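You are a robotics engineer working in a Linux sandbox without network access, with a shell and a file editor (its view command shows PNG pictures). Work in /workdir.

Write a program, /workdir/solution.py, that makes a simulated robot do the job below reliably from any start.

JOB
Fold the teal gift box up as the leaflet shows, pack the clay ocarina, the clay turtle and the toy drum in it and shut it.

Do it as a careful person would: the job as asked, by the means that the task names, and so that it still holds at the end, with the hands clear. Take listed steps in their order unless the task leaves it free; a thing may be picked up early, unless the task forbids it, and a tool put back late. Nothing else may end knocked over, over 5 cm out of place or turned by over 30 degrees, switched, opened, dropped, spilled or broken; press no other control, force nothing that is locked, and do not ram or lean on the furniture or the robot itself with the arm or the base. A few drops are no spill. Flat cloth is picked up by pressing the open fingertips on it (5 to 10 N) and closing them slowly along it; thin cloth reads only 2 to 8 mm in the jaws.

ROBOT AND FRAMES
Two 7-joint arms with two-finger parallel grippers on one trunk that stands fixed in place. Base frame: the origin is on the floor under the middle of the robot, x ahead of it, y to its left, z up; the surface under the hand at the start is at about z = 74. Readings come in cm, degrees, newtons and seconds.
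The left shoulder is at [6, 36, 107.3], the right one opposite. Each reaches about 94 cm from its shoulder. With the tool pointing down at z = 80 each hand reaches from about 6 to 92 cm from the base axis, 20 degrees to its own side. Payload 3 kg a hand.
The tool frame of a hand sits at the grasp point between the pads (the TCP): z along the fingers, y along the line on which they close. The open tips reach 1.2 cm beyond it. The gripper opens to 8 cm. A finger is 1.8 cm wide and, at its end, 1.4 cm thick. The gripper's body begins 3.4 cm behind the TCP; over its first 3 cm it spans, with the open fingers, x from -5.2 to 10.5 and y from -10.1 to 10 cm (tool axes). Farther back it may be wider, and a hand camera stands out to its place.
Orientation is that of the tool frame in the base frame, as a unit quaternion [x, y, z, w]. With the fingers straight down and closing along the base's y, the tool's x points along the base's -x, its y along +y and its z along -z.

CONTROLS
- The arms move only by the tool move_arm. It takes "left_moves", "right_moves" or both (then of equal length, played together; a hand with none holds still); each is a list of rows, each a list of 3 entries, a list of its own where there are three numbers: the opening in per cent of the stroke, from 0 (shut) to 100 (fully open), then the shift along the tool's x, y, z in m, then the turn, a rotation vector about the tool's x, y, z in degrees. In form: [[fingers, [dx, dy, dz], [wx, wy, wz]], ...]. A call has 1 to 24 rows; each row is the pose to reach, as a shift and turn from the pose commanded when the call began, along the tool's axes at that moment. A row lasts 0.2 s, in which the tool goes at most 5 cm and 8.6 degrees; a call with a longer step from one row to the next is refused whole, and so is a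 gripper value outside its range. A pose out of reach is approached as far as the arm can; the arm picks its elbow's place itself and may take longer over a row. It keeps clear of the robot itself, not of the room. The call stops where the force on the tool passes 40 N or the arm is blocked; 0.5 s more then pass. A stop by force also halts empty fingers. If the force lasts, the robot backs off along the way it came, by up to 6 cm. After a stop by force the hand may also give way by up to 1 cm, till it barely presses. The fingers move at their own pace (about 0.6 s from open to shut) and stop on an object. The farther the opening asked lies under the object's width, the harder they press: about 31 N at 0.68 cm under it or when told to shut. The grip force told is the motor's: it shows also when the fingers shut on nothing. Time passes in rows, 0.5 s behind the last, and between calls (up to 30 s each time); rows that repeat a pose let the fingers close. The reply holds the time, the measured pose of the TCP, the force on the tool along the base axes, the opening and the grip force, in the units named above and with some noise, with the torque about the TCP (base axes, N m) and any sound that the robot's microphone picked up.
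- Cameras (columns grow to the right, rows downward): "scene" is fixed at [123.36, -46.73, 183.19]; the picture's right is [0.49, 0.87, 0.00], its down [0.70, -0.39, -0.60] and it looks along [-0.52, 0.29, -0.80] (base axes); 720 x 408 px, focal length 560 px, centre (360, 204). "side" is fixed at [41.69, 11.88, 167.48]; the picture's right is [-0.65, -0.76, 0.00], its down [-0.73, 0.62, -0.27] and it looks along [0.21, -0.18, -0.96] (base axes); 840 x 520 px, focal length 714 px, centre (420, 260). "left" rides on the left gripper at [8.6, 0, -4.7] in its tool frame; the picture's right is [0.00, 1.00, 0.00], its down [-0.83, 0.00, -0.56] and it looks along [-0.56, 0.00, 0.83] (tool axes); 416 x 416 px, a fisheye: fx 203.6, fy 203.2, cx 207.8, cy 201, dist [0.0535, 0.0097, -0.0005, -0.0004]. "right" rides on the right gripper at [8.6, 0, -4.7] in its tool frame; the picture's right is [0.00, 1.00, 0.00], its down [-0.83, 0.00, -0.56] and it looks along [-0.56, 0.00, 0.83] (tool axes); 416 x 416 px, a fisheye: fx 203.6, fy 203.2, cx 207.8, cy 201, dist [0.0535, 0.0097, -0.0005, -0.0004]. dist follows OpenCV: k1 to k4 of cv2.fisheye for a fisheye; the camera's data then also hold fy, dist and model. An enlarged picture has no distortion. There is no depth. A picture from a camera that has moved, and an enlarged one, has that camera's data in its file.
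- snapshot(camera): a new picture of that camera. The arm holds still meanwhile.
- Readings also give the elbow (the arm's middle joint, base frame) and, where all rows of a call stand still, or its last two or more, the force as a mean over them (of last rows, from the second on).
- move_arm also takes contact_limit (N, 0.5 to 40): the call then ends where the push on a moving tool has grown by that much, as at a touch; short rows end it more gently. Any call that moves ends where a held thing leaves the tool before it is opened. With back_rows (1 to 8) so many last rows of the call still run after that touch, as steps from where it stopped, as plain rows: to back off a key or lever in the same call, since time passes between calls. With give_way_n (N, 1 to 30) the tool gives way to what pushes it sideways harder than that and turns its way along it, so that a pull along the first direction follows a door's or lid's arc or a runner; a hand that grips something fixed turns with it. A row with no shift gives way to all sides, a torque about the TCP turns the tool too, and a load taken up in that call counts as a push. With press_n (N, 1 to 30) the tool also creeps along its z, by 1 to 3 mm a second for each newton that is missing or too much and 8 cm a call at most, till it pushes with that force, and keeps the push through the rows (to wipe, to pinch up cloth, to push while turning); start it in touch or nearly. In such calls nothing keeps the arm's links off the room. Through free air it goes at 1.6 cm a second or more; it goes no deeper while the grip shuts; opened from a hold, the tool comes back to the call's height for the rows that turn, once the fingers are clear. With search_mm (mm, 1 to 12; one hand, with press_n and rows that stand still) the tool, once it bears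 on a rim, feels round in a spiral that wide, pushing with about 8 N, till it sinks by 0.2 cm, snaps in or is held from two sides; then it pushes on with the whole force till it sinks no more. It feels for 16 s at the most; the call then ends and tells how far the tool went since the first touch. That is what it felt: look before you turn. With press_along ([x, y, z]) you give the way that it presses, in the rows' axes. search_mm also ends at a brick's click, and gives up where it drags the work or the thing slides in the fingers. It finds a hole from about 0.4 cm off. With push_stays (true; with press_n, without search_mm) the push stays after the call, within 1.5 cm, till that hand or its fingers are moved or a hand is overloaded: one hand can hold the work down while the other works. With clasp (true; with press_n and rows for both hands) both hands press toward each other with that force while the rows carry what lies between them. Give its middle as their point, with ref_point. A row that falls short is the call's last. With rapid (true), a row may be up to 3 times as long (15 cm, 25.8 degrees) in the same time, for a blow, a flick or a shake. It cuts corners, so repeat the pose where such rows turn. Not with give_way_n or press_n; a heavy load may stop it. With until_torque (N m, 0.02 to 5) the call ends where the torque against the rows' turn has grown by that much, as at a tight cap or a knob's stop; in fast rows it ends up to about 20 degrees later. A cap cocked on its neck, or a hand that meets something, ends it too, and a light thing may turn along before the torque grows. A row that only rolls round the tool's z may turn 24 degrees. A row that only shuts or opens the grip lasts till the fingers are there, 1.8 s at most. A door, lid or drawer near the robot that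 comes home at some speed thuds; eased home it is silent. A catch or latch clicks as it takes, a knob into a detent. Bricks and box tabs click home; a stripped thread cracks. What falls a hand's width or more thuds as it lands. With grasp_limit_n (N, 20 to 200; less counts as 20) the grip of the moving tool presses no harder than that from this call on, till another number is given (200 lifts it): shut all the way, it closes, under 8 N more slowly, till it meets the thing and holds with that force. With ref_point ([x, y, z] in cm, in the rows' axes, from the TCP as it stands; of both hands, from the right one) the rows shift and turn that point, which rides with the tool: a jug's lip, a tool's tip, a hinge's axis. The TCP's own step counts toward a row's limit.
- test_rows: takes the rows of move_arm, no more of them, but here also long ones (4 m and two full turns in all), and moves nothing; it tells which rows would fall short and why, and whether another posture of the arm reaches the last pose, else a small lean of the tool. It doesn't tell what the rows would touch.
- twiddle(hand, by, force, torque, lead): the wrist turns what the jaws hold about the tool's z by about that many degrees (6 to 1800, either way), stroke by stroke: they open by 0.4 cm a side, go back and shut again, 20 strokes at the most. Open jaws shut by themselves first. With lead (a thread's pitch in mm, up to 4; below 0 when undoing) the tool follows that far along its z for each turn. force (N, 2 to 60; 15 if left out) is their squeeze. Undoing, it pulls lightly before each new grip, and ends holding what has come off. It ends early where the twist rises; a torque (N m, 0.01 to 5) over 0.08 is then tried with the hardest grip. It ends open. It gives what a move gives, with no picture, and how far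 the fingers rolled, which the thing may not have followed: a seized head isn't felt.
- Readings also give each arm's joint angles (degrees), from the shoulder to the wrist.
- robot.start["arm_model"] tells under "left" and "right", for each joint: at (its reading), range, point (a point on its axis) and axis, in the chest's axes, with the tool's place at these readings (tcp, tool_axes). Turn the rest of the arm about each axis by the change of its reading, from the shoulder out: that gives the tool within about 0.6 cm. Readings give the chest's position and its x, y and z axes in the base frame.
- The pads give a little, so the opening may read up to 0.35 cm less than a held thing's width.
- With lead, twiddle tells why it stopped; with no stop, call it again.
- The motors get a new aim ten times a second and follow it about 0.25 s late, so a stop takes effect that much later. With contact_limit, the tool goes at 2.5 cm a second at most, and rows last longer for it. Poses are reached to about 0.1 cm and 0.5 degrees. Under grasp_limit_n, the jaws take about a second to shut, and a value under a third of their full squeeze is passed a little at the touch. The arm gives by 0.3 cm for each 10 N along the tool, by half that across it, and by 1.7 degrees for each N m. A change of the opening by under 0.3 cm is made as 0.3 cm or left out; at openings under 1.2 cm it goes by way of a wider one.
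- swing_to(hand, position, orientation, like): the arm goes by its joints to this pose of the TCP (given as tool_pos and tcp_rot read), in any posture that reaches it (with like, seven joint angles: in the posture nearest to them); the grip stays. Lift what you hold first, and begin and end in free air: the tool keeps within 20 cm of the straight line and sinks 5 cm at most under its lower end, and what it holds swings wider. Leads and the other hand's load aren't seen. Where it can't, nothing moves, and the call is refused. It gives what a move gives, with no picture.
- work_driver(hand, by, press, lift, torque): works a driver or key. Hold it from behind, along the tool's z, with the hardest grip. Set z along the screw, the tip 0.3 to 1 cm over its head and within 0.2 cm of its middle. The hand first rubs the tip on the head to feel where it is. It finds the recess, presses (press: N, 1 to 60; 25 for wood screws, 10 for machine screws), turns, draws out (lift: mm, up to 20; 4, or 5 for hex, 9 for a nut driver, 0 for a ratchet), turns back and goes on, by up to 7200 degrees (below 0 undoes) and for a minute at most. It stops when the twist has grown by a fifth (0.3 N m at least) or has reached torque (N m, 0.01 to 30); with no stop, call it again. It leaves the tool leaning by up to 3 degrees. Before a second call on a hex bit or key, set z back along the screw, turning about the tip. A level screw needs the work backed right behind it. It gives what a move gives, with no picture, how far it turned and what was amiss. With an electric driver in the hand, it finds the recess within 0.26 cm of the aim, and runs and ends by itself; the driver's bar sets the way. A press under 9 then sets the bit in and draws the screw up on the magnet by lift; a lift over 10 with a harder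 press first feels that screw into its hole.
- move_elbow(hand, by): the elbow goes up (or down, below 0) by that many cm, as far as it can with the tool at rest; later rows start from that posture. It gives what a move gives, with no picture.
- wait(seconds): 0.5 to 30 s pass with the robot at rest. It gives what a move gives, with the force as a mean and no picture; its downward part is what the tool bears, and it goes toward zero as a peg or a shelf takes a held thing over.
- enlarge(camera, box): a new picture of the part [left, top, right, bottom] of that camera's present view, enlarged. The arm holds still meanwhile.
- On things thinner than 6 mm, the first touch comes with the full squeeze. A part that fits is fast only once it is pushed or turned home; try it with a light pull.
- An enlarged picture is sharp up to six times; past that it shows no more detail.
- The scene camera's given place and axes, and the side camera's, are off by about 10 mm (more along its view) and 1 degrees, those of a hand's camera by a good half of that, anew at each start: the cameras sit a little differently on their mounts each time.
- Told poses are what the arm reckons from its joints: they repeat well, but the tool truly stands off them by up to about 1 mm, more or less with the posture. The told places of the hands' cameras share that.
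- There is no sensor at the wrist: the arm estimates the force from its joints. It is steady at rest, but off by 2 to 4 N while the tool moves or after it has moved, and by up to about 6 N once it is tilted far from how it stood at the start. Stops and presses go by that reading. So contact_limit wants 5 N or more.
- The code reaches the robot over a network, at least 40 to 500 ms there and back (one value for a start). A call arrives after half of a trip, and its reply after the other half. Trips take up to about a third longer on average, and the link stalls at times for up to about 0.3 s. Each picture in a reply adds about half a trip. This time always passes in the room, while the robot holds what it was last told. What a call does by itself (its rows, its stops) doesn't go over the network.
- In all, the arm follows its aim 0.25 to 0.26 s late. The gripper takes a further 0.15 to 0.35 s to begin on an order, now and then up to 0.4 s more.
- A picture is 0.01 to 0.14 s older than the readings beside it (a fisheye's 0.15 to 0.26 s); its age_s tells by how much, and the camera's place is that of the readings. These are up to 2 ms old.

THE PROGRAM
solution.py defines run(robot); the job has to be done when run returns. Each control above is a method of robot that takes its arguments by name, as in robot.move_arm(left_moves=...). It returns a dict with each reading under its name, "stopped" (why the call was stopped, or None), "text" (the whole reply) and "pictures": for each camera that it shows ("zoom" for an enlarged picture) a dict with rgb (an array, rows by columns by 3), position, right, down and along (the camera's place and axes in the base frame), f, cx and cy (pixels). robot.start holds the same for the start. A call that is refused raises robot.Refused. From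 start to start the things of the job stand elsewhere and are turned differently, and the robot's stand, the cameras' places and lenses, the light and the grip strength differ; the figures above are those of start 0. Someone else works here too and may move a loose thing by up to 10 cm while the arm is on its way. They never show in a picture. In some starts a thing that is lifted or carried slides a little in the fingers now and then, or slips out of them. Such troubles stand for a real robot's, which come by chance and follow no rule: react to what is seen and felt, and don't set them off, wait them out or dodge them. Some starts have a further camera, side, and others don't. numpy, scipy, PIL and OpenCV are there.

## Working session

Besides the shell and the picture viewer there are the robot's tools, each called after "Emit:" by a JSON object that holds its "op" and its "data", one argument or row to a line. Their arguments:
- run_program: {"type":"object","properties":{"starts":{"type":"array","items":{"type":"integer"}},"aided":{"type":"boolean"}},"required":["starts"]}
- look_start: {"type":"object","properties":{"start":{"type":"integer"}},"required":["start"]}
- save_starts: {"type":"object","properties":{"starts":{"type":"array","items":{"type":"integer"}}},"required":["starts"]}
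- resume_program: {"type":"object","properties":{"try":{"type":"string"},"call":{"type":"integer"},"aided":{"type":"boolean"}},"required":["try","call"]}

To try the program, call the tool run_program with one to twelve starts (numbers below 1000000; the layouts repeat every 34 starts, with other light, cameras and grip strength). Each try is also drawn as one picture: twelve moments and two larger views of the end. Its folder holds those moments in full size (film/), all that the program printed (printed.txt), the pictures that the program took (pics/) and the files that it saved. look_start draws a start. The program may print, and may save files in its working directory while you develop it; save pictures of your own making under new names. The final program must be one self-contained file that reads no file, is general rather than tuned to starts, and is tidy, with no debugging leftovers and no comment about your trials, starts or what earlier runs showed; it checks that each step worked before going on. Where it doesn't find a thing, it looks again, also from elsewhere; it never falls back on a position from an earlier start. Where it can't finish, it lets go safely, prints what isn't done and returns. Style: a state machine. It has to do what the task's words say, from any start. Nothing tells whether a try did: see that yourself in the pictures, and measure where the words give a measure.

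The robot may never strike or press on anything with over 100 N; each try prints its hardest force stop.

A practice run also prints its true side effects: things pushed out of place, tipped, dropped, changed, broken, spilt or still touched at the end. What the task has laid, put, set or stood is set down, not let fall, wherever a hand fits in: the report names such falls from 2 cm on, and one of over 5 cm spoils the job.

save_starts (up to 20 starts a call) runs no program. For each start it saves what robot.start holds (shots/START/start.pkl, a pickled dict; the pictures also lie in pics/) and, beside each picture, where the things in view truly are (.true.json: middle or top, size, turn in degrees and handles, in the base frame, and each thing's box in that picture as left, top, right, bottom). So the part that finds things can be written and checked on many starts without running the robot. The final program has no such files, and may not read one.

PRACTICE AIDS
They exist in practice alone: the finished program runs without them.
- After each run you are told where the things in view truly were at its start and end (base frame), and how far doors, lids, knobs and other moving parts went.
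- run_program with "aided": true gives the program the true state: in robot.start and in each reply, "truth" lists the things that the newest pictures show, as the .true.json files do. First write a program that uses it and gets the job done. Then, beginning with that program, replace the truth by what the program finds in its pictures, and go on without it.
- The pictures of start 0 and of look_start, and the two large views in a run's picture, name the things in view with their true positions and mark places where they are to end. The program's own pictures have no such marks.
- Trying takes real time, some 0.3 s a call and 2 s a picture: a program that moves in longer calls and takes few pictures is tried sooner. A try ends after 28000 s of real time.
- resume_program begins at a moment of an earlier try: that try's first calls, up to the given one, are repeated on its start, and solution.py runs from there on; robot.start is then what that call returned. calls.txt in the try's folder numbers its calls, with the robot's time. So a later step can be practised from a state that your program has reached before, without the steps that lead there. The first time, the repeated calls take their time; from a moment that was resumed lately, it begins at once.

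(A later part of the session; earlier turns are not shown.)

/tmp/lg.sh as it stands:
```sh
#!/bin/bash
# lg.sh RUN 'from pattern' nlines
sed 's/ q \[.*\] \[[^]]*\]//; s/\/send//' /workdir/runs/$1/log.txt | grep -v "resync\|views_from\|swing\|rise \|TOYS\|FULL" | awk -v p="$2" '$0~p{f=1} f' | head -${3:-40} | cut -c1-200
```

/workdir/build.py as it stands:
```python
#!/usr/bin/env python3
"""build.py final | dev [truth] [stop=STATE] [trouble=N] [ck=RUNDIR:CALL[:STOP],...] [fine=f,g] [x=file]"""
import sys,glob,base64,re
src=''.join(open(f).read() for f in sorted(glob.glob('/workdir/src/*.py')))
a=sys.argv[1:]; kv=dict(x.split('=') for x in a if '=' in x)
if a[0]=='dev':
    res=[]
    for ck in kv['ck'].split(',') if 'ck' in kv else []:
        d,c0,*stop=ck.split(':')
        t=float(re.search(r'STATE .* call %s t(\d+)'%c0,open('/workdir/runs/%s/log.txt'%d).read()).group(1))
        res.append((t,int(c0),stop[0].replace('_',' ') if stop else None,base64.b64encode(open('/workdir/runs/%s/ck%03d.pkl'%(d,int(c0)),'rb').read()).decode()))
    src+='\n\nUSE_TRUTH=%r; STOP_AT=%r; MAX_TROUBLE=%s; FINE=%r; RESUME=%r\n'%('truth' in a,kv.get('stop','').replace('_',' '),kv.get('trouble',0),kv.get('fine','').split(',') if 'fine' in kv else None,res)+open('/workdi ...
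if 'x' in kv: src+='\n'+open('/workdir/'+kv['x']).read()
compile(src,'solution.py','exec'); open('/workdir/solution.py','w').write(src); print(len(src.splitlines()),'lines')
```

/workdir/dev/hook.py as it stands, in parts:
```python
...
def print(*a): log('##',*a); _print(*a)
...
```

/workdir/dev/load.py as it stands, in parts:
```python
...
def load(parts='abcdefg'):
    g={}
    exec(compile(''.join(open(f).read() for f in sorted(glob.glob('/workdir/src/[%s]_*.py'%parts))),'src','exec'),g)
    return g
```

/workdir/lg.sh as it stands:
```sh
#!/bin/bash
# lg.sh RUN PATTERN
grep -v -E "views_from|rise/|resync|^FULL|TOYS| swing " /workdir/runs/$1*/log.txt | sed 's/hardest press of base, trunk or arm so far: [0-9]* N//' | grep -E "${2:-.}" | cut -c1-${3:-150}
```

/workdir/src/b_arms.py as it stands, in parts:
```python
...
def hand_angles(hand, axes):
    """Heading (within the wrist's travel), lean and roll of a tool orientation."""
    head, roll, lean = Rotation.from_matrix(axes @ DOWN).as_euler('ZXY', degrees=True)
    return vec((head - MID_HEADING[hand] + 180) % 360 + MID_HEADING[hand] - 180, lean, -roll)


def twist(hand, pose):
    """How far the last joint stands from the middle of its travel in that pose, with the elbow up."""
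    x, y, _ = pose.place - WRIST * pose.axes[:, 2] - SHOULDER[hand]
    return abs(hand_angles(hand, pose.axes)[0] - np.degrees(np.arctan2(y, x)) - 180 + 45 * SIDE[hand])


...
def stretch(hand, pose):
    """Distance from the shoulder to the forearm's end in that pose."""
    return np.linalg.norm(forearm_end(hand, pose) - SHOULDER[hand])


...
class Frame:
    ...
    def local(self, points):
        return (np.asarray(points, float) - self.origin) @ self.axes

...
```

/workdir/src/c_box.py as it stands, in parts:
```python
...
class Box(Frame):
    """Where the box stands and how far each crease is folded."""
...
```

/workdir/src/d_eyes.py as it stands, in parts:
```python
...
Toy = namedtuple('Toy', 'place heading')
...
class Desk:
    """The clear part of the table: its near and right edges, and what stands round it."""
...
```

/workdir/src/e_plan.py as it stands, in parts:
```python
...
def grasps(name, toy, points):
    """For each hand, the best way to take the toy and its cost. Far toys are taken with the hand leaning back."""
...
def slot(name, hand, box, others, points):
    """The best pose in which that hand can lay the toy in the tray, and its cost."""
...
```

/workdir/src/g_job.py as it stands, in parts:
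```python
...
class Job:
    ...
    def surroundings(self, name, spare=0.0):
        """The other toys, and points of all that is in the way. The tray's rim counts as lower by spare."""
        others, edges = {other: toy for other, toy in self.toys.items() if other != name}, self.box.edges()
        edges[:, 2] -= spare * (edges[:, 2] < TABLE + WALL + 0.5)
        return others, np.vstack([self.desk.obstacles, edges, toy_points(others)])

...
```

Emit:
{"op": "resume_program", "data": {
  "try": "126_start268",
  "call": 154,
  "aided": true
}}

```text
start 268: the program ran to its end; ended at 510 s after 73 calls; force stops 0; side effects: none; picture: runs/142_start268/film.png
truly, at the start (base frame, cm): teal gift box middle [58.0, -14.1, 74.1], turned 62.0 degrees; clay ocarina middle [75.4, -2.7, 75.1], turned -58.0 degrees; teal gift box inside top [57.9, -14.1, 74.3], turned 62.0 degrees; clay turtle middle [61.0, 5.4, 75.1], turned -116.0 degrees; toy drum middle [52.5, 7.6, 75.1], turned 180.0 degrees; teal gift box left back ear middle [44.7, -18.7, 74.1], turned to 0.0 degrees (shut 90.0, open 0.0); teal gift box left side middle [53.2, -23.2, 74.1], turned to -0.0 degrees (shut 90.0, open 0.0); leaflet middle [62.3, 24.2, 87.3], turned -4.0 degrees; teal gift box left lid wing middle [36.7, -13.3, 74.1], turned to 0.0 degrees (shut 90.0, open 0.0); teal gift box back wall middle [49.4, -9.6, 74.1], turned to -0.0 degrees (shut 90.0, open 0.0); teal gift box left front ear middle [61.9, -27.7, 74.1], turned to -0.0 degrees (shut 90.0, open 0.0); teal gift box lid middle [41.3, -5.3, 74.1], turned to 0.0 degrees (shut 90.0, open 0.0); teal gift box front wall middle [66.6, -18.7, 74.1], turned to -0.0 degrees (shut 90.0, open 0.0); teal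 gift box wall top middle [69.2, -20.0, 74.1], turned to -0.0 degrees (shut 90.0, open 0.0); teal gift box right lid wing middle [45.2, 2.9, 74.1], turned to 0.0 degrees (shut 90.0, open 0.0); teal gift box right back ear middle [54.2, -0.6, 74.1], turned to 0.0 degrees (shut 90.0, open 0.0)
truly, at the end (base frame, cm): teal gift box middle [56.3, -12.9, 74.2], turned 88.0 degrees; clay ocarina middle [75.4, -2.7, 75.1], turned -58.0 degrees; teal gift box inside top [56.1, -12.9, 74.3], turned 88.0 degrees; clay turtle middle [61.0, 5.4, 75.1], turned -116.0 degrees; toy drum middle [52.5, 7.6, 75.1], turned 180.0 degrees; teal gift box right back ear middle [49.1, -7.9, 76.6], turned to 80.4 degrees (shut 90.0, open 0.0); teal gift box left back ear middle [49.0, -17.5, 76.7], turned to 84.2 degrees (shut 90.0, open 0.0); teal gift box right side middle [56.5, -5.3, 76.7], turned to 91.4 degrees (shut 90.0, open 0.0); teal gift box left side middle [56.0, -20.6, 76.7], turned to 89.5 degrees (shut 90.0, open 0.0); teal gift box right lid wing middle [37.3, -3.2, 74.2], turned to 0.1 degrees (shut 90.0, open 0.0); teal gift box left lid wing middle [36.8, -21.4, 74.2], turned to 0.0 degrees (shut 90.0, open 0.0); teal gift box back wall middle [46.5, -12.6, 74.2], turned to -0.0 degrees (shut 90.0, open 0.0); teal gift box wall top middle [63.1, -13.1, 79.3], turned to 82.6 degrees (shut 90.0, open 0.0); teal gift box left front ear middle [63.0, -17.9, 76.7], turned to 89.6 degrees (shut 90.0, open 0.0); teal gift box right front ear middle [63.3, -8.5, 76.6], turned to 89.6 degrees (shut 90.0, open 0.0); leaflet middle [62.3, 24.2, 87.3], turned -4.0 degrees
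truly, parts that move: teal gift box left back ear turns from 90 (shut) to 0 (open) degrees: 0 at the start, -46.1 to 161.3 on the way, 84.2 at the end; teal gift box left side turns from 90 (shut) to 0 (open) degrees: -0 at the start, -0 to 152.1 on the way, 89.5 at the end; teal gift box left lid wing turns from 90 (shut) to 0 (open) degrees: 0 at the start, 0 to 0 on the way, 0 at the end; teal gift box back wall turns from 90 (shut) to 0 (open) degrees: -0 at the start, -0.5 to 0.8 on the way, -0 at the end; teal gift box left front ear turns from 90 (shut) to 0 (open) degrees: -0 at the start, -46.1 to 159.1 on the way, 89.6 at the end; teal gift box lid turns from 90 (shut) to 0 (open) degrees: 0 at the start, -0.1 to 0.1 on the way, 0 at the end; teal gift box front wall turns from 90 (shut) to 0 (open) degrees: -0 at the start, -0.1 to 90.4 on the way, 89.5 at the end; teal gift box wall top turns from 90 (shut) to 0 (open) degrees: -0 at the start, -0 to 92.3 on the way, 82.6 at the end
The box is folded, packed and shut.
```

Emit:
{"op": "resume_program", "data": {
  "try": "126_start247",
  "call": 158,
  "aided": true
}}

```text
start 247: the program ran to its end; ended at 436 s after 45 calls; force stops 0; side effects: none; picture: runs/143_start247/film.png
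truly, at the start (base frame, cm): teal gift box middle [51.4, -10.8, 74.1], turned 108.0 degrees; clay ocarina middle [72.5, 4.1, 75.1], turned 40.0 degrees; teal gift box inside top [51.2, -10.9, 74.3], turned 108.0 degrees; clay turtle middle [52.6, 6.5, 75.1], turned -141.0 degrees; toy drum middle [40.8, 9.4, 75.1], turned -163.0 degrees; leaflet middle [47.4, 25.2, 87.3], turned 1.0 degrees; teal gift box left side middle [54.6, -20.5, 74.1], turned to -0.0 degrees (shut 90.0, open 0.0); teal gift box left back ear middle [45.4, -23.5, 74.1], turned to 0.0 degrees (shut 90.0, open 0.0); teal gift box left front ear middle [63.8, -17.4, 74.1], turned to -0.0 degrees (shut 90.0, open 0.0); teal gift box back wall middle [42.1, -13.9, 74.1], turned to -0.0 degrees (shut 90.0, open 0.0); teal gift box front wall middle [60.6, -7.8, 74.1], turned to -0.0 degrees (shut 90.0, open 0.0); teal gift box right front ear middle [57.4, 1.9, 74.1], turned to -0.0 degrees (shut 90.0, open 0.0); teal gift box right side middle [48.2, -1.1, 74.1], turned to -0.0 degrees (shut 90.0, open 0.0); teal gift box wall top middle [63.4, -6.9, 74.1], turned to -0.0 degrees (shut 90.0, open 0.0); teal gift box left lid wing middle [36.0, -25.5, 74.1], turned to 0.0 degrees (shut 90.0, open 0.0); teal gift box inner wall middle [66.1, -6.0, 74.1], turned to -0.0 degrees (shut 90.0, open 0.0)
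truly, at the end (base frame, cm): teal gift box middle [57.4, -11.8, 74.2], turned 92.0 degrees; clay ocarina middle [72.5, 4.1, 75.1], turned 40.0 degrees; teal gift box inside top [57.2, -11.8, 74.3], turned 92.0 degrees; clay turtle middle [52.6, 6.5, 75.1], turned -141.0 degrees; toy drum middle [40.8, 9.4, 75.1], turned -163.0 degrees; teal gift box left back ear middle [50.5, -16.9, 76.8], turned to 84.9 degrees (shut 90.0, open 0.0); teal gift box right back ear middle [49.8, -7.2, 76.6], turned to 77.6 degrees (shut 90.0, open 0.0); teal gift box left side middle [57.6, -19.5, 76.7], turned to 88.9 degrees (shut 90.0, open 0.0); leaflet middle [47.4, 25.2, 87.3], turned 1.0 degrees; teal gift box right side middle [57.2, -4.2, 76.7], turned to 91.5 degrees (shut 90.0, open 0.0); teal gift box left lid wing middle [38.5, -21.5, 74.2], turned to 0.0 degrees (shut 90.0, open 0.0); teal gift box right lid wing middle [37.9, -3.3, 74.2], turned to 0.1 degrees (shut 90.0, open 0.0); teal gift box back wall middle [47.7, -12.1, 74.2], turned to -0.0 degrees (shut 90.0, open 0.0); teal gift box lid middle [38.5, -12.4, 74.1], turned to 0.0 degrees (shut 90.0, open 0.0); teal gift box wall top middle [64.3, -11.6, 79.3], turned to 83.6 degrees (shut 90.0, open 0.0); teal gift box left front ear middle [64.4, -16.4, 76.8], turned to 89.6 degrees (shut 90.0, open 0.0)
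truly, parts that move: teal gift box left side turns from 90 (shut) to 0 (open) degrees: -0 at the start, -0 to 91.7 on the way, 88.9 at the end; teal gift box left back ear turns from 90 (shut) to 0 (open) degrees: 0 at the start, 0 to 102.1 on the way, 84.9 at the end; teal gift box left front ear turns from 90 (shut) to 0 (open) degrees: -0 at the start, -0 to 89.7 on the way, 89.6 at the end; teal gift box back wall turns from 90 (shut) to 0 (open) degrees: -0 at the start, -0 to 4.7 on the way, -0 at the end; teal gift box front wall turns from 90 (shut) to 0 (open) degrees: -0 at the start, -0 to 90.2 on the way, 89.5 at the end; teal gift box right front ear turns from 90 (shut) to 0 (open) degrees: -0 at the start, -0 to 89.7 on the way, 89.6 at the end; teal gift box right side turns from 90 (shut) to 0 (open) degrees: -0 at the start, -0 to 92 on the way, 91.5 at the end; teal gift box wall top turns from 90 (shut) to 0 (open) degrees: -0 at the start, -0 to 96.9 on the way, 83.6 at the end
The box is folded, packed and shut.
```

```bash
cd /workdir && for r in $(ls runs | tail -5); do echo $r; /tmp/lg.sh $r raise_front 7 | tail -6; /tmp/lg.sh $r raise_front 100 | grep "click\|END\|Trouble" | cut -c1-150; done
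```

```text
139_start277
  129 t273 raise_front  R(0.02 -11.11 4.74|-1 -3 0|2.0) iw=9 wt=78 fw=6
  130 t276 raise_front  R(0.02 -11.87 2.49|-3 -3 -1|1.0) wt=81 fw=1
  131 t277 grip  R(-0.00 -12.28 2.47|-0 -2 -1|0.3) 
  132 t282 raise_front  R(-0.03 -8.17 7.32|0 -3 1|0.3) box 0.0 0.1 t1 rfe=85 iw=-1 wt=35 fw=70
  133 t284 raise_front  R(-0.04 -6.96 7.51|-1 -4 -0|0.3) box 0.0 0.1 t1 lfe=87 rfe=88 iw=-3 wt=25 fw=83
  134 t287 raise_front  R(0.05 -10.94 14.05|-0 -1 -1|8.0) lfe=83 iw=2 wt=40 fw=39
  151 t330 press  R(-3.04 -6.94 0.87|-3 3 19|0.9) box 0.4 -0.1 t0 iw=100 wt=80 heard: click, click
END t341 lbe=82 rbe=85 ls=92 rs=92 lfe=90 rfe=90 lw=0 rw=0 bw=0 l=-0 f=0 iw=96 wt=84 fw=90
140_start278
  147 t328 raise_front  L(0.01 -11.15 4.64|1 -4 0|2.0) fw=5 iw=10 wt=77
  148 t331 raise_front  L(-0.04 -11.83 2.39|-1 -2 1|1.1) fw=2
  149 t332 grip  L(-0.04 -12.21 2.42|-0 0 1|0.3) 
  150 t338 raise_front  L(0.02 -8.19 7.22|1 -3 2|0.3) box 0.1 0.3 t1 fw=68 iw=-0 wt=35
  151 t340 raise_front  L(0.01 -7.00 7.36|1 -5 1|0.3) box 0.1 0.3 t1 rfe=88 fw=81 iw=-2 wt=26
  152 t342 raise_front  L(-0.03 -11.03 14.07|1 -1 0|8.0) box 0.1 0.3 t0 fw=39 iw=2 wt=39
  172 t391 press  L(3.02 -6.96 0.85|2 -7 16|1.9) box 1.1 -0.3 t0 iw=97 wt=82 heard: click, click
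END t401 lbe=83 rbe=87 ls=92 rs=92 lfe=90 rfe=90 lw=0 rw=0 bw=0 l=-0 fw=90 f=0 iw=97 wt=82
141_start247
  148 t312 raise_front  R(-0.02 -9.54 7.00|-1 -1 -0|2.0) iw=13 wt=52 fw=39
  149 t314 raise_front  R(-0.05 -10.76 4.76|0 -0 -1|1.1) fw=36
  150 t315 grip  R(0.01 -11.20 4.79|0 2 -2|0.3) 
  151 t320 raise_front  R(-0.02 -6.90 7.48|1 -3 -0|0.3) box 0.1 0.1 t3 lfe=88 rfe=88 bw=3 iw=-4 wt=22 fw=84
  152 t323 raise_front  R(-0.01 -11.00 14.07|0 -0 -1|8.0) lfe=83 bw=-0 iw=6 wt=34 fw=40
LOOK 156 (57.1 -13.0 90.0) mis 0.045 cpu 0.3 err 0.11 0.05 -0.0 ls=75/72 rs=82/80 fw=38/40 wt=39/34 iw=2/6
  193 t408 press  R(-2.90 -6.93 0.89|-1 6 17|0.9) iw=100 wt=80 heard: click, click
END t416 lbe=76 rbe=83 rs=92 ls=92 rw=0 lw=0 lfe=90 rfe=90 bw=-0 l=-0 f=0 iw=92 wt=87 fw=90
142_start268
143_start247
  164 t353 raise_front  R(-0.10 -10.64 5.85|0 -2 0|1.9) iw=13 wt=51 fw=30
  165 t356 raise_front  R(-0.15 -11.62 3.55|0 -0 -2|1.1) wt=48 fw=28
  166 t357 grip  R(-0.16 -11.94 3.58|1 2 -2|0.3) box 0.1 0.1 t1 iw=18 wt=50 fw=25
  167 t362 raise_front  R(-0.17 -7.16 7.41|-0 -2 -2|0.3) box 0.1 0.1 t5 bw=5 lfe=88 rfe=88 iw=-4 wt=23 fw=81
  168 t363 raise_front  R(-0.15 -6.98 7.49|1 -3 -2|0.3) box 0.1 0.1 t5 
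  169 t367 raise_front  R(-0.08 -11.19 13.90|-0 0 -2|8.0) bw=-0 rfe=84 iw=5 wt=33 fw=40
  196 t424 press  R(-3.17 -7.17 0.84|-6 13 29|0.9) box -0.2 -0.3 t0 iw=98 wt=83 heard: click, click
END t436 lbe=78 rbe=85 ls=92 rs=89 lw=0 rw=0 bw=-0 l=0 lfe=90 rfe=90 f=0 iw=96 wt=84 fw=90
```

```bash
cd /workdir && python3 - <<'E'
import glob,cv2,numpy as np
run='133_start279'
e=[int(l.split()[0]) for l in open(f'runs/{run}/calls.txt') if 'enlarge' in l]; f=sorted(glob.glob(f'runs/{run}/pics/*_zoom.png'))
ims=[]
for n in (378,384,396,402,411,417,429,435,447,459,466,473,478,492):
    im=cv2.resize(cv2.imread(f[e.index(n)]),(280,280)); cv2.putText(im,str(n),(5,20),0,0.7,(255,255,255),2); ims.append(im)
ims.append(ims[0]*0)
cv2.imwrite('/tmp/a.png',np.vstack([np.hstack(ims[i:i+5]) for i in (0,5,10)]))
E
sed -n 378,495p runs/133_start279/calls.txt | awk '{printf "%s:%s:%s ",$1,$2,substr($4,1,2)}'; echo; cat src/e_plan.py
```

```text
378:842.8:en 379:843.1:en 380:845.8:mo 381:848.6:mo 382:850.0:sw 383:851.4:mo 384:851.6:en 385:853.9:mo 386:855.8:mo 387:858.7:mo 388:860.8:mo 389:863.1:mo 390:864.4:mo 391:865.7:mo 392:866.8:mo 393:869.1:mo 394:870.6:sw 395:872.1:sw 396:872.4:en 397:872.7:en 398:875.3:mo 399:878.7:mo 400:880.2:sw 401:881.7:mo 402:881.9:en 403:884.1:mo 404:886.0:mo 405:890.3:mo 406:891.6:mo 407:892.9:mo 408:894.3:mo 409:897.6:mo 410:899.2:sw 411:899.4:en 412:899.7:en 413:902.3:mo 414:905.8:mo 415:907.5:sw 416:909.0:mo 417:909.2:en 418:911.4:mo 419:913.3:mo 420:916.0:mo 421:920.1:mo 422:922.0:mo 423:925.7:mo 424:927.6:mo 425:929.1:mo 426:930.5:mo 427:933.0:mo 428:934.9:sw 429:935.1:en 430:935.5:en 431:938.1:mo 432:939.8:mo 433:941.2:sw 434:942.7:mo 435:943.1:en 436:945.4:mo 437:947.2:mo 438:950.4:mo 439:952.8:mo 440:954.9:mo 441:957.5:mo 442:959.1:mo 443:960.6:mo 444:962.0:mo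 445:964.3:mo 446:966.1:sw 447:966.3:en 448:966.6:en 449:969.4:mo 450:972.6:mo 451:973.9:mo 452:975.2:mo 453:976.3:mo 454:977.9:mo 455:979.2:mo 456:980.5:mo 457:983.0:mo 458:985.1:sw 459:985.3:en 460:985.6:en 461:988.4:mo 462:991.4:mo 463:992.8:mo 464:994.8:mo 465:997.5:mo 466:997.7:en 467:998.0:en 468:1001.6:mo 469:1004.0:mo 470:1006.1:mo 471:1007.4:mo 472:1010.2:mo 473:1010.5:en 474:1010.8:en 475:1013.7:mo 476:1016.6:mo 477:1018.3:mo 478:1018.5:en 479:1020.6:mo 480:1022.5:mo 481:1025.3:mo 482:1030.9:mo 483:1034.0:mo 484:1035.9:mo 485:1037.6:mo 486:1039.3:mo 487:1040.8:mo 488:1041.9:mo 489:1047.4:mo 490:1048.3:mo 491:1050.0:sw 492:1050.2:en 493:1050.5:en 494:1052.9:mo 495:1057.8:mo 
# ---------------------------------------------------------------- planning

PHASES = ('tray', 'lid', 'shut')


def outward(hand):
    """The heading, in the box's frame, that turns a hand's camera to its own side."""
    return 90 - 90 * SIDE[hand]


def roles(box):
    """The hand that works at the front wall and the one that works at the lid. The right one takes the far end."""
    return ('left', 'right') if box.mirror else ('right', 'left')


def flat_lid_holder(box, hand):
    """The pose that pins the flat lid. The right hand leans far back, since its arm passes the front wall."""
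    lean = 6 if hand == 'left' else 20
    return box.pose((2.8 * SIDE[hand], 16.5, 0.55 + HALF_WIDTH * sind(lean)), 90, lean, -12 * SIDE[hand])


def tray_holder(box, hand, y=-3.5):
    """The pose that holds the tray down by one finger on a side wall's top."""
    return box.pose((SIDE_AT * SIDE[hand], y, WALL + 0.45), 270, 20, 0, 8, aside=-4.62 * SIDE[hand])


def clearance(pose, points, load=0.0):
    """The least distance from the hand, and a toy of that radius in it, to any of the points."""
    if not len(points):
        return np.inf
    half = pose.opening / 2
    low = vec((-1, half, -1), (-1, half, -3.4), (-3, 0, -30), (-5.2, 0, -30), (-6, 0, -30), (-load, 0, -0.6))
    high = vec((1, half + 1.4, TIP), (1, half + 2.2, -1), (3, 10.2, -3.4), (10.5, 3, -3.4), (6, 6, -9), (load, load, 1.7))
    seen = (points - pose.place) @ pose.axes
    seen[:, 1] = np.abs(seen[:, 1])
    beyond = np.maximum(np.maximum(low[:, None] - seen, seen - high[:, None]), 0)[:6 if load else 5]
    return np.sqrt((beyond ** 2).sum(axis=2).min())


def toy_points(toys):
    """Points that fill the toys' bodies."""
    points = [toy.place + vec(*reach * KINDS[name].sizes[0] * unit(way), z) for name, toy in toys.items()
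              for way in range(0, 360, 30) for reach, z in ((1.1, 1.2), (0.6, 2.2))]
    return vec(*points).reshape(-1, 3)


def key_poses(box, phase):
    """The farthest-flung poses of a phase of the folding, and the stretch of the box that needs table under it."""
    front, lid = roles(box)
    f, l = SIDE[front], SIDE[lid]
    if phase == 'tray':
        poses = [(front, box.pose((0, -19.5, 0), outward(front))),
                 (front, box.pose((0, -16.5, 3.7), outward(front), 0, -17 * f)),
                 (lid, flat_lid_holder(box, lid)),
                 (lid, box.pose((0, 7.4, 5), 90, 32, 0, 8))]
        for hand, s in SIDE.items():
            poses += [(hand, box.pose((15 * s, 0, 0), 90)), (hand, box.pose((14.5 * s, 0, 1), outward(hand), 8)),
                      *[(hand, box.pose((5.4 * s, y, 2.6), outward(hand), 8, 0, 7)) for y in (-6.5, 6.5)]]
        return poses, (-13, 18)
    poses = [(front, tray_holder(box, front))]
    if phase == 'shut':
        return poses + [(front, box.pose((0, 12.5, 6), 90, 33, 0, 8)),
                        (lid, box.pose((3 * l, -4.5, 7.5), outward(lid), 8, -35 * l, 3)),
                        (lid, box.pose((3 * l, 27, 11), outward(lid), 8, 10 * l))], (-9, 10)
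    poses += [(lid, box.pose((4.4 * l, 32, 0), outward(lid))), (lid, box.pose((13.4 * l, 32.6, 4), outward(lid))),
              (lid, box.pose((4.4 * l, 29.7, 3.3), outward(lid), 0, 15 * l))]
    for hand, s in SIDE.items():
        poses += [(hand, box.pose((13.7 * s, 20.2, 0), 90)), (hand, box.pose((13.2 * s, 20.2, 1), outward(hand), 9)),
                  (hand, box.pose((14.9 * s, 20.2, 4), 90 - 40 * s)), (hand, box.pose((18 * s, 14, 16), outward(hand))),
                  (hand, box.pose((4.7 * s, 19.6, 0.4), outward(hand), 7, 0, 4))]
    return poses, (-9, 23.5)


class Siting:
    """Rates places for the box: in reach, on the table and clear of everything else.

    The box stands square to the robot. To be shut it needs its lid toward the robot, and turns by the right for that.
    """

    def __init__(self, box, phase, desk, toys):
        self.box, self.phase, self.desk, self.toys = box, phase, desk, toys
        self.yaw = 90 + 180 * (np.round((box.stand[2] - 90) / 180) - (box.mirror and phase == 'shut'))
        self.mirror = sind(self.yaw) < 0
        self.later = PHASES[PHASES.index(phase) + 1:len(PHASES) - self.mirror]
        self.rim = box.local(box.edges())
        self.toy_points = toy_points(toys)

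    def trouble(self, stand, phase):
        """By how many cm, in all, that stand falls short for the phase."""
        frame = Frame(*stand, self.mirror)
        poses, span = key_poses(frame, phase)
        corners = frame.world([(u, y, 0) for u in (-9.5, 9.5) for y in span])
        return (lack(corners[:, 0].min(), self.desk.near) + lack(corners[:, 1].min(), self.desk.right)
                + sum(lack(REACH, stretch(hand, pose)) for hand, pose in poses)
                + lack(min(pose.place[0] for _, pose in poses), ELBOW_ROOM)
                + lack(min(clearance(pose, self.desk.obstacles) for hand, pose in poses if hand == 'left'), 2)
                + 3 * lack(min(clearance(pose, self.toy_points) for _, pose in poses), 1))

    def shove(self, stand):
        """How far the card would push into the toys on its way to that stand."""
        worst = 0.0
        for share in np.linspace(0.2, 1, 5):
            rim = Frame(*self.box.stand + share * (stand - self.box.stand), self.mirror).world(self.rim)
            for name, toy in self.toys.items():
                gap = np.linalg.norm((rim - toy.place)[:, :2], axis=1).min()
                inside = cv2.pointPolygonTest(cv2.convexHull(rim[:, :2].astype(np.float32)), toy.place[:2], False) > 0
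                worst = max(worst, lack(-gap if inside else gap, KINDS[name].radius + 0.5))
        return worst

    def best(self):
        def cost(place):
            stand = vec(*place, self.yaw)
            return (self.trouble(stand, self.phase) + 0.3 * sum(self.trouble(stand, phase) for phase in self.later)
                    + 0.5 * self.shove(stand) + 0.01 * np.linalg.norm(place - self.box.stand[:2])
                    + 0.03 * lack(place[1] - self.desk.right, 13) + 0.1 * lack(place[1], -18) + 0.03 * lack(place[0], 52))

        place = min((vec(x, y) for x in range(42, 70, 4) for y in range(-28, 4, 4)), key=cost)
        for size in (2, 1, 0.5):
            place = min((place + size * vec(x, y) for x in (-1, 0, 1) for y in (-1, 0, 1)), key=cost)
        return vec(*place, self.yaw)


def within_wrist(hand, pose):
    return abs(hand_angles(hand, pose.axes)[0] - MID_HEADING[hand]) < 158


def grasps(name, toy, points):
    """For each hand, the best way to take the toy and its cost. Far toys are taken with the hand leaning back."""
    kind, spot = KINDS[name], Frame(*toy.place[:2], z=toy.place[2])
    best = {}
    for hand in HANDS:
        for head in toy.heading + np.arange(0, 360, 15):
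            for lean in range(0, -41, -8):
                for opening in (7.2, 5.8):
                    pose = spot.pose((0, 0, GRASP_LEVEL + 0.95 * sind(-lean)), head, lean, 0, opening)
                    pose = pose._replace(place=pose.place + vec(*unit(head), 0) * 0.6 * sind(-lean))
                    span = stretch(hand, pose)
                    cost = (1.5 * lack(REACH, span) + 20 * lack(FULL_REACH, span) - lean / 12 + 0.4 * (7.2 - opening)
                            + (kind.sizes[0] > kind.sizes[1]) * 4 * sind(head - toy.heading) ** 2
                            + 0.3 * (hand == 'right') + 0.3 * lack(148, twist(hand, pose)))
                    if within_wrist(hand, pose) and cost < best.get(hand, (np.inf,))[0]:
                        cost += 5 * lack(clearance(pose, points), 1.5)
                        cost += 3 * lack(np.linalg.norm(points - forearm_end(hand, pose), axis=1).min(), FOREARM_ROOM)
                        best[hand] = min(best.get(hand, (np.inf,)), (cost, pose), key=lambda option: option[0])
    return best


def stowed(name, toy, box, slack=0.0):
    """Whether the toy lies in the tray, clear of where the wings and the flap go."""
    u, y, _ = box.local(toy.place)
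    size = KINDS[name].sizes[0] - slack
    return abs(u) + size < 6.5 and -5.6 < y - size and y + size < 6.7


def slot(name, hand, box, others, points):
    """The best pose in which that hand can lay the toy in the tray, and its cost."""
    kind = KINDS[name]
    best = np.inf, None
    for u in kind.slot[0] + np.arange(-7, 7.1, 0.5):
        for y in kind.slot[1] + np.arange(-6, 6.1, 0.5):
            place = box.world((u, y, 0))
            if not stowed(name, Toy(place, 0), box, slack=-0.3):
                continue
            base = 0.2 * np.hypot(u - kind.slot[0], y - kind.slot[1]) + 5 * sum(
                lack(np.linalg.norm((place - toy.place)[:2]), kind.sizes[0] + KINDS[other].sizes[0] + 0.8)
                for other, toy in others.items())
            for head in range(0, 360, 90):
                pose = box.pose((u, y, 2 * SKIN + GRASP_LEVEL), head, 0, 0, 2 * kind.sizes[1] + 0.8)
                cost = (base + 3 * lack(REACH, stretch(hand, pose))
                        + 5 * lack(6.5 - abs(u), kind.radius if head % 180 == 0 else 0))
                if within_wrist(hand, pose) and cost < best[0]:
                    cost += 5 * lack(clearance(pose._replace(place=pose.place + vec(0, 0, 1)), points), 0.6)
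                    best = min(best, (cost, pose), key=lambda option: option[0])
    return best
```

View /tmp/a.png

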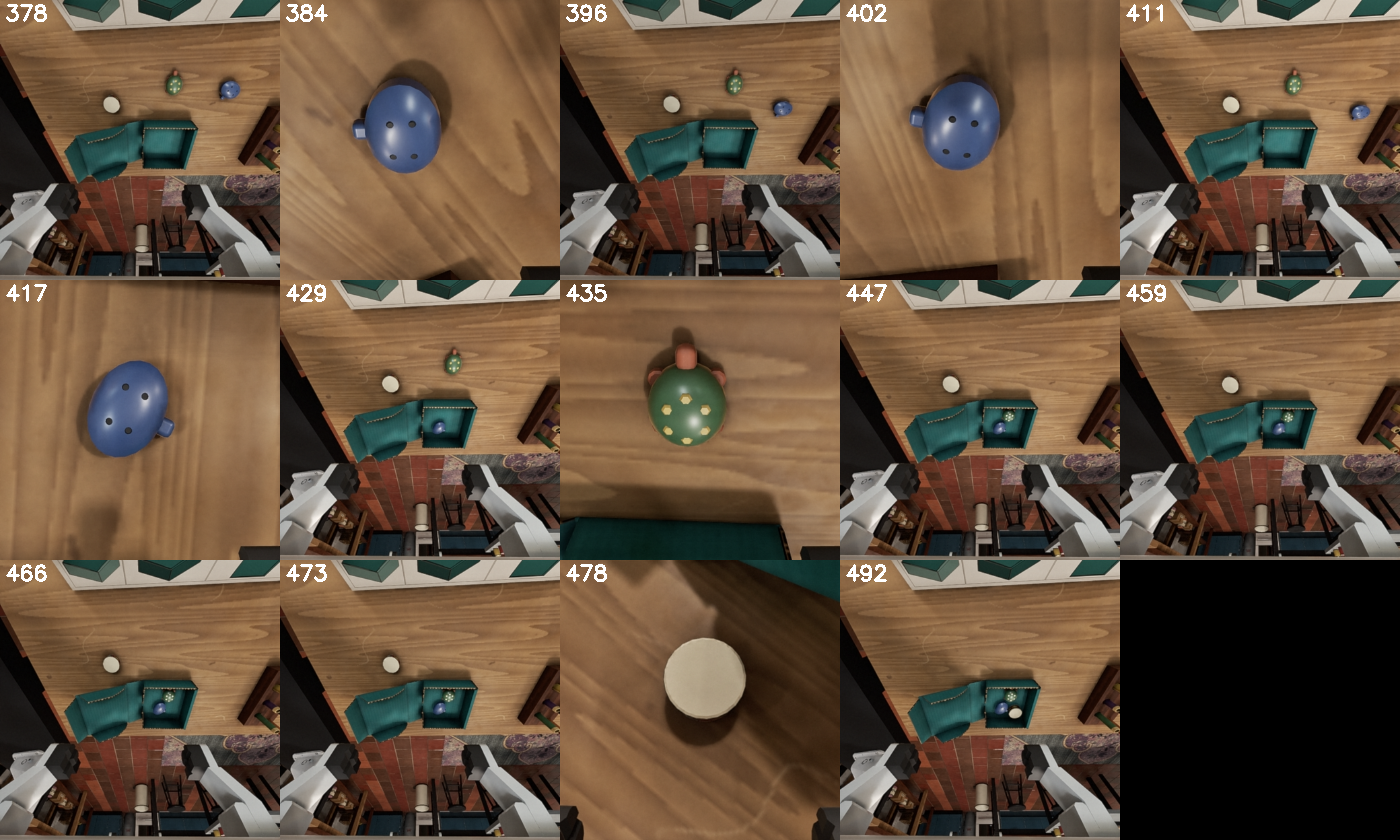

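```bash
cd /workdir && cat dev/v1.py | head -20; cd dev && python3 adopt.py 133_start279 448 pack && cat > g1.py <<'E'
from v1 import *
st=pickle.load(open('/workdir/runs/133_start279/ck448.pkl','rb'))
class J(Job):
    def __init__(s): pass
j=J(); j.box=Box(*st['stand'],st['folds']); j.toys={n:Toy(*t) for n,t in st['toys'].items()}; j.desk=Desk.__new__(Desk); j.desk.__dict__.update(st['desk'])
name='toy drum'; others,points=j.surroundings(name)
for h,(c,p) in grasps(name,j.toys[name],j.surroundings(name,1.5)[1]).items():
    sc,sp=slot(name,h,j.box,others,points)
    print(h,round(c,2),p.place,hand_angles(h,p.axes),p.opening,twist(h,p),stretch(h,p),'| slot',round(sc,2),j.box.local(sp.place),hand_angles(h,sp.axes),twist(h,sp))
E
python3 g1.py; cd ..; ./build.py dev ck=133_start279:448 stop=shut trouble=2
```

```text
import pickle,sys,time,load
globals().update(load.load())
np.set_printoptions(precision=2,suppress=True,linewidth=200)
def views_of(d): return [View(h,d[k+h],d[k+h]['tool'][1]) for k in ('surveyz_','lookz_') for h in HANDS]
def draw(v,box):
    im=cv2.resize(v.rgb[...,::-1].clip(0,255).astype(np.uint8),None,fx=2,fy=2)
    im[cv2.resize(v.unknown.astype(np.uint8),None,fx=2,fy=2)>0]//=2
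    for n,p in v.skyline(box).items():
        for q in v.project(box.face(n,p,v.eye)): cv2.circle(im,tuple(np.round((q*2+0.5)*16).astype(int)),16,(0,0,255),-1,shift=4)
    return im
if __name__=='__main__':
  for s in sys.argv[1:]:
    d=pickle.load(open(f'/workdir/runs/036_start{s}/data.pkl','rb')); t=time.process_time()
    V=views_of(d); t1=time.process_time()
    c=search_box(V[:2],{}); m=[misfit(V[:2],b) for b in c]; b=c[np.argmin(m)]; t2=time.process_time()
    b2,mt=calibrate(V,b); T=d['truth']['teal gift box']; tr=vec(*T['centre'][:2],T['yaw'])
    e=lambda b:(b.stand-tr+180)%360-180
    g=np.concatenate([v.gaps(b2,v.skyline(b2)) for v in V])
    print(s,np.array(m),e(b),e(b2),'mis %.3f gap %.2f %.2f'%(misfit(V,b2),np.median(g),np.median(abs(g))),mt['left'],mt['right'],'t %.1f %.1f %.1f'%(t1-t,t2-t1,time.process_time()-t2))
  cv2.imwrite('/workdir/v/a.png',np.hstack([draw(V[1],b2),draw(V[2],b2)]))
[61.43 -0.24 88.13] 0.042 {'back wall': 27, 'lid': 0, 'flap': 46, 'left wing': 94, 'right wing': 93} {'clay ocarina': array([-2.28,  1.53]), 'clay turtle': array([ 2.89, -1.01]), 'toy drum': array([12.65, 15.56])}
left 7.5 [46.28 12.91 75.7 ] [99.67  0.   -0.  ] 7.2 5.507136439512891 39.09521293329357 | slot 6.74 [-4.1 -2.9  2. ] [88.13  0.   -0.  ] 12.074452203200835
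right 6.79 [46.43 13.3  76.02] [249.67 -40.    -0.  ] 7.2 29.267887715939537 70.42927463249511 | slot 6.74 [-4.1 -2.9  2. ] [88.13  0.   -0.  ] 165.34632979352222
1856 lines
```

Emit:
{"op": "resume_program", "data": {
  "try": "133_start279",
  "call": 448,
  "aided": true
}}

```text
start 279: the program ran to its end; ended at 1020 s after 26 calls; force stops 1, the hardest at 40 N; side effects: none; picture: runs/144_start279/film.png
truly, at the start (base frame, cm): teal gift box middle [64.8, -2.4, 74.1], turned 94.0 degrees; clay ocarina middle [75.9, 15.2, 75.1], turned -32.0 degrees; teal gift box inside top [64.6, -2.4, 74.3], turned 94.0 degrees; clay turtle middle [62.1, 17.4, 75.1], turned 91.0 degrees; toy drum middle [46.2, 12.8, 75.1], turned 102.0 degrees; leaflet middle [61.4, 37.6, 87.3], turned 0.0 degrees; teal gift box left back ear middle [55.8, -13.2, 74.1], turned to 0.0 degrees (shut 90.0, open 0.0); teal gift box left lid wing middle [46.2, -12.8, 74.1], turned to 0.0 degrees (shut 90.0, open 0.0); teal gift box left side middle [65.5, -12.6, 74.1], turned to -0.0 degrees (shut 90.0, open 0.0); teal gift box lid middle [45.9, -3.7, 74.1], turned to 0.0 degrees (shut 90.0, open 0.0); teal gift box back wall middle [55.0, -3.0, 74.1], turned to -0.0 degrees (shut 90.0, open 0.0); teal gift box lid flap middle [37.2, -4.3, 74.1], turned to 0.0 degrees (shut 90.0, open 0.0); teal gift box right back ear middle [54.4, 7.1, 74.1], turned to 0.0 degrees (shut 90.0, open 0.0); teal gift box right side middle [64.0, 7.8, 74.1], turned to -0.0 degrees (shut 90.0, open 0.0); teal gift box left front ear middle [75.2, -11.9, 74.1], turned to -0.0 degrees (shut 90.0, open 0.0); teal gift box right lid wing middle [44.9, 5.4, 74.1], turned to 0.0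 degrees (shut 90.0, open 0.0)
truly, at the end (base frame, cm): teal gift box middle [62.3, -0.6, 74.1], turned 89.0 degrees; clay ocarina middle [60.6, -2.8, 75.4], turned 59.0 degrees; teal gift box inside top [62.2, -0.6, 74.3], turned 89.0 degrees; clay turtle middle [63.2, 2.8, 75.4], turned 90.0 degrees; toy drum middle [64.6, -3.5, 76.1], turned -109.0 degrees; teal gift box left lid wing middle [45.3, -7.6, 81.4], turned to 92.2 degrees (shut 90.0, open 0.0); teal gift box right lid wing middle [45.4, 6.8, 81.4], turned to 90.0 degrees (shut 90.0, open 0.0); teal gift box lid flap middle [38.2, -0.4, 84.6], turned to 46.3 degrees (shut 90.0, open 0.0); teal gift box left back ear middle [55.3, -5.3, 76.6], turned to 87.5 degrees (shut 90.0, open 0.0); teal gift box lid middle [44.7, -0.4, 79.6], turned to -1.3 degrees (shut 90.0, open 0.0); teal gift box right back ear middle [55.4, 4.3, 76.8], turned to 86.7 degrees (shut 90.0, open 0.0); teal gift box left side middle [62.3, -8.2, 76.7], turned to 91.4 degrees (shut 90.0, open 0.0); teal gift box right side middle [62.4, 7.1, 76.7], turned to 88.9 degrees (shut 90.0, open 0.0); leaflet middle [61.4, 37.6, 87.3], turned 0.0 degrees; teal gift box back wall middle [52.9, -0.5, 75.4], turned to 28.3 degrees (shut 90.0, open 0.0); teal gift box wall top middle [69.2, -0.6, 79.3], turned to 84.2 degrees (shut 90.0, open 0.0)
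truly, parts that move: teal gift box left back ear turns from 90 (shut) to 0 (open) degrees: 0 at the start, -52 to 163.7 on the way, 87.5 at the end; teal gift box left lid wing turns from 90 (shut) to 0 (open) degrees: 0 at the start, 0 to 171.4 on the way, 92.2 at the end; teal gift box left side turns from 90 (shut) to 0 (open) degrees: -0 at the start, -5.4 to 153.8 on the way, 91.4 at the end; teal gift box lid turns from 90 (shut) to 0 (open) degrees: 0 at the start, -1.3 to 10.3 on the way, -1.3 at the end; teal gift box back wall turns from 90 (shut) to 0 (open) degrees: -0 at the start, -0.5 to 87.7 on the way, 28.3 at the end; teal gift box lid flap turns from 90 (shut) to 0 (open) degrees: 0 at the start, 0 to 94.8 on the way, 46.3 at the end; teal gift box right back ear turns from 90 (shut) to 0 (open) degrees: 0 at the start, -47.4 to 166.6 on the way, 86.7 at the end; teal gift box right side turns from 90 (shut) to 0 (open) degrees: -0 at the start, -0 to 152.6 on the way, 88.9 at the end
Trouble with pack: the right hand fell short of its pose
The box is folded, packed and shut.
```

```bash
cd /workdir && cat runs/$(ls runs | tail -1)/log.txt | cut -c1-420 | head -30
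```

```text
STATE pack call 448 t967
  449 t970 stand_aside/send  L(35.75 14.52 35.15|1 -2 -0|8.0) box -0.3 0.2 t0 rfe=90 q [0.1, -23.6, 0.0, 138.2, -0.1, 65.3, -90.1] [6.2, -4.8, 18.0, 129.9, 2.4, 54.3, -65.3]
  450 t973 pick_up/send  R(13.63 13.16 20.91|-1 0 4|7.3) box -0.3 0.2 t0 lfe=90 q [0.1, -23.5, 0.0, 138.1, -0.1, 65.3, -90.1] [43.8, 57.4, 20.7, 46.5, -25.7, 112.5, -13.3] right hand out of reach, approached as far as the arm can: row 8 (row 8: the arm would meet the other arm; short by 4.4 cm and 6.0 degrees)
## Trouble with pack: the right hand fell short of its pose
  451 t974 free/send  L(35.76 14.52 38.19|2 2 0|8.0) box -0.3 0.2 t0  q [0.2, -24.6, -0.1, 134.6, -0.2, 69.9, -90.1] [43.8, 57.4, 20.7, 46.6, -25.7, 112.5, -13.4]
  452 t975 free/send  R(13.65 13.12 23.90|-2 1 1|7.3) box -0.3 0.2 t0  q [0.2, -24.6, -0.1, 134.6, -0.2, 69.9, -90.1] [45.1, 57.7, 20.2, 41.3, -25.7, 116.9, -14.8]
  453 t978 views_from/send  L(14.89 8.78 28.00|1 -3 -0|8.0) R(-15.01 8.68 28.03|2 -0 1|7.9) box -0.3 0.2 t0  q [9.9, -2.9, 14.1, 127.9, 0.6, 55.0, -68.5] [5.2, -4.4, 19.1, 129.4, 1.6, 54.8, -65.1]
LOOK 455 (61.4 -0.2 88.0) mis 0.046 cpu 0.1 err -0.27 0.23 0.0 bw=27/28 l=1/-0 f=45/46 lw=94/90 rw=93/92
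TOYS oca(-2.0 1.5)e0.4 tur(2.7 -1.0)e0.5 dru(12.7 15.6)e0.2
STATE pack call 455 t978
  456 t981 stand_aside/send  L(35.70 14.54 35.13|2 -1 1|8.0) box -0.3 0.2 t0  q [1.0, -23.4, -1.0, 138.0, -0.3, 65.6, -90.2] [5.2, -4.4, 19.1, 129.4, 1.6, 54.9, -65.1]
  457 t984 pick_up/send  R(17.09 18.80 10.93|-2 -0 -0|7.3) box -0.3 0.2 t0  q [1.1, -23.3, -0.8, 137.9, -0.4, 65.7, -90.0] [47.0, 49.4, 25.0, 80.8, -51.0, 85.5, -36.9]
  458 t986 pick_up/send  R(17.03 18.81 7.97|-1 -0 3|7.3) box -0.3 0.2 t0  q [1.1, -23.3, -0.8, 137.9, -0.4, 65.7, -90.0] [46.2, 52.7, 25.9, 80.1, -53.1, 84.3, -35.2]
  460 t988 pick_up/send  R(13.72 16.35 3.22|-1 -0 2|7.3) box -0.3 0.2 t0 iw=95 q [1.1, -23.4, -0.8, 137.9, -0.4, 65.7, -90.0] [43.4, 54.2, 23.7, 84.6, -55.5, 78.0, -33.7]
  461 t990 touch/send  R(12.27 15.29 1.07|-0 -1 2|7.3) box -0.3 0.2 t0  q [1.1, -23.4, -0.8, 137.9, -0.4, 65.7, -90.0] [42.3, 55.3, 22.5, 85.8, -56.7, 75.4, -33.1]
  462 t993 grip/send  R(12.28 15.30 1.08|-0 -1 2|4.1) box -0.3 0.2 t0  q [1.1, -23.4, -0.8, 137.9, -0.4, 65.7, -90.0] [42.3, 55.3, 22.6, 85.8, -56.7, 75.4, -33.1]
  463 t999 lay_in/send  R(3.28 4.37 9.37|1 -0 1|4.1) box -0.3 0.2 t0 MOVED drum 11.3 -9.7 fw=90 q [1.1, -23.3, -0.9, 137.9, -0.4, 65.7, -90.0] [20.2, 40.2, 17.1, 94.8, -0.5, 56.9, 45.4]
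  464 t1002 lay_in/send  R(-2.46 -2.91 9.43|1 1 0|4.1) box -0.3 0.2 t0 MOVED drum 6.7 -6.2  q [1.1, -23.3, -0.9, 137.9, -0.5, 65.7, -90.0] [36.2, 37.7, -7.3, 98.7, 6.1, 44.0, 117.6]
  465 t1004 lay_in/send  R(-2.53 -2.97 4.22|0 0 1|4.1) box -0.3 -0.2 t0  q [1.1, -23.4, -0.9, 137.9, -0.4, 65.7, -90.0] [43.9, 44.7, -15.8, 97.1, 17.0, 40.6, 111.3]
  466 t1006 touch/send*  R(-2.55 -2.91 2.67|2 -0 0|4.1) box -0.3 -0.5 t0  q [1.1, -23.4, -0.9, 137.9, -0.4, 65.7, -90.0] [43.6, 46.3, -15.3, 96.7, 17.4, 39.4, 111.1]
  467 t1008 lay_in/send  R(-2.54 -2.91 2.69|2 0 1|5.0) box -0.3 -0.9 t0 MOVED ocarina 0.6 -0.2 MOVED turtle 0.8 -0.1  q [1.1, -23.4, -0.9, 137.9, -0.4, 65.7, -90.0] [43.6, 46.3, -15.3, 96.8, 17.4, 39.3, 111.1]
  468 t1010 lay_in/send  R(-2.56 -2.93 8.69|1 -2 0|5.0) box -0.3 -0.9 t0  q [1.1, -23.3, -0.9, 137.9, -0.4, 65.7, -90.0] [44.9, 39.6, -17.2, 98.5, 15.5, 44.3, 112.2]
  469 t1012 rise/send  L(35.81 14.60 35.10|1 -1 0|8.0) R(-4.34 -3.01 16.01|1 -1 1|5.0) box -0.3 -0.9 t0  q [1.0, -23.4, -1.0, 138.0, -0.5, 65.7, -90.1] [45.4, 31.3, -19.4, 100.4, 12.8, 50.5, 112.3]
  470 t1017 views_from/send  L(14.99 8.97 28.06|3 -1 2|8.0) R(-14.97 8.74 28.08|2 -1 0|7.9) box -0.3 -0.9 t0  q [11.0, -3.3, 13.0, 128.2, 0.8, 55.0, -68.8] [29.1, -4.3, -4.5, 129.4, -0.3, 54.9, -63.4]
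  471 t1018 views_from/send  L(15.00 8.97 28.06|3 -1 2|8.0) R(-14.94 8.73 28.07|2 -1 0|7.9) box -0.3 -0.9 t0  q [11.0, -3.3, 13.0, 128.2, 0.9, 55.0, -68.8] [29.1, -4.2, -4.5, 129.4, -0.3, 55.0, -63.3]
  472 t1020 swing right [29.1, -4.2, -4.5, 129.4, -0.3, 55.0, -63.3] [5.5, -4.6, 18.8, 129.6, 1.9, 54.9, -65.0] 
LOOK 474 (62.5 -0.3 89.8) mis 0.046 cpu 0.1 err -0.25 0.22 0.8 bw=28/28 l=-1/-1 f=46/46 lw=94/90 rw=93/92
TOYS oca(-2.0 1.9)e0.4 tur(2.8 -0.8)e0.4 dru(-3.6 -2.6)e0.7
STATE pack call 474 t1020
## The box is folded, packed and shut.
```

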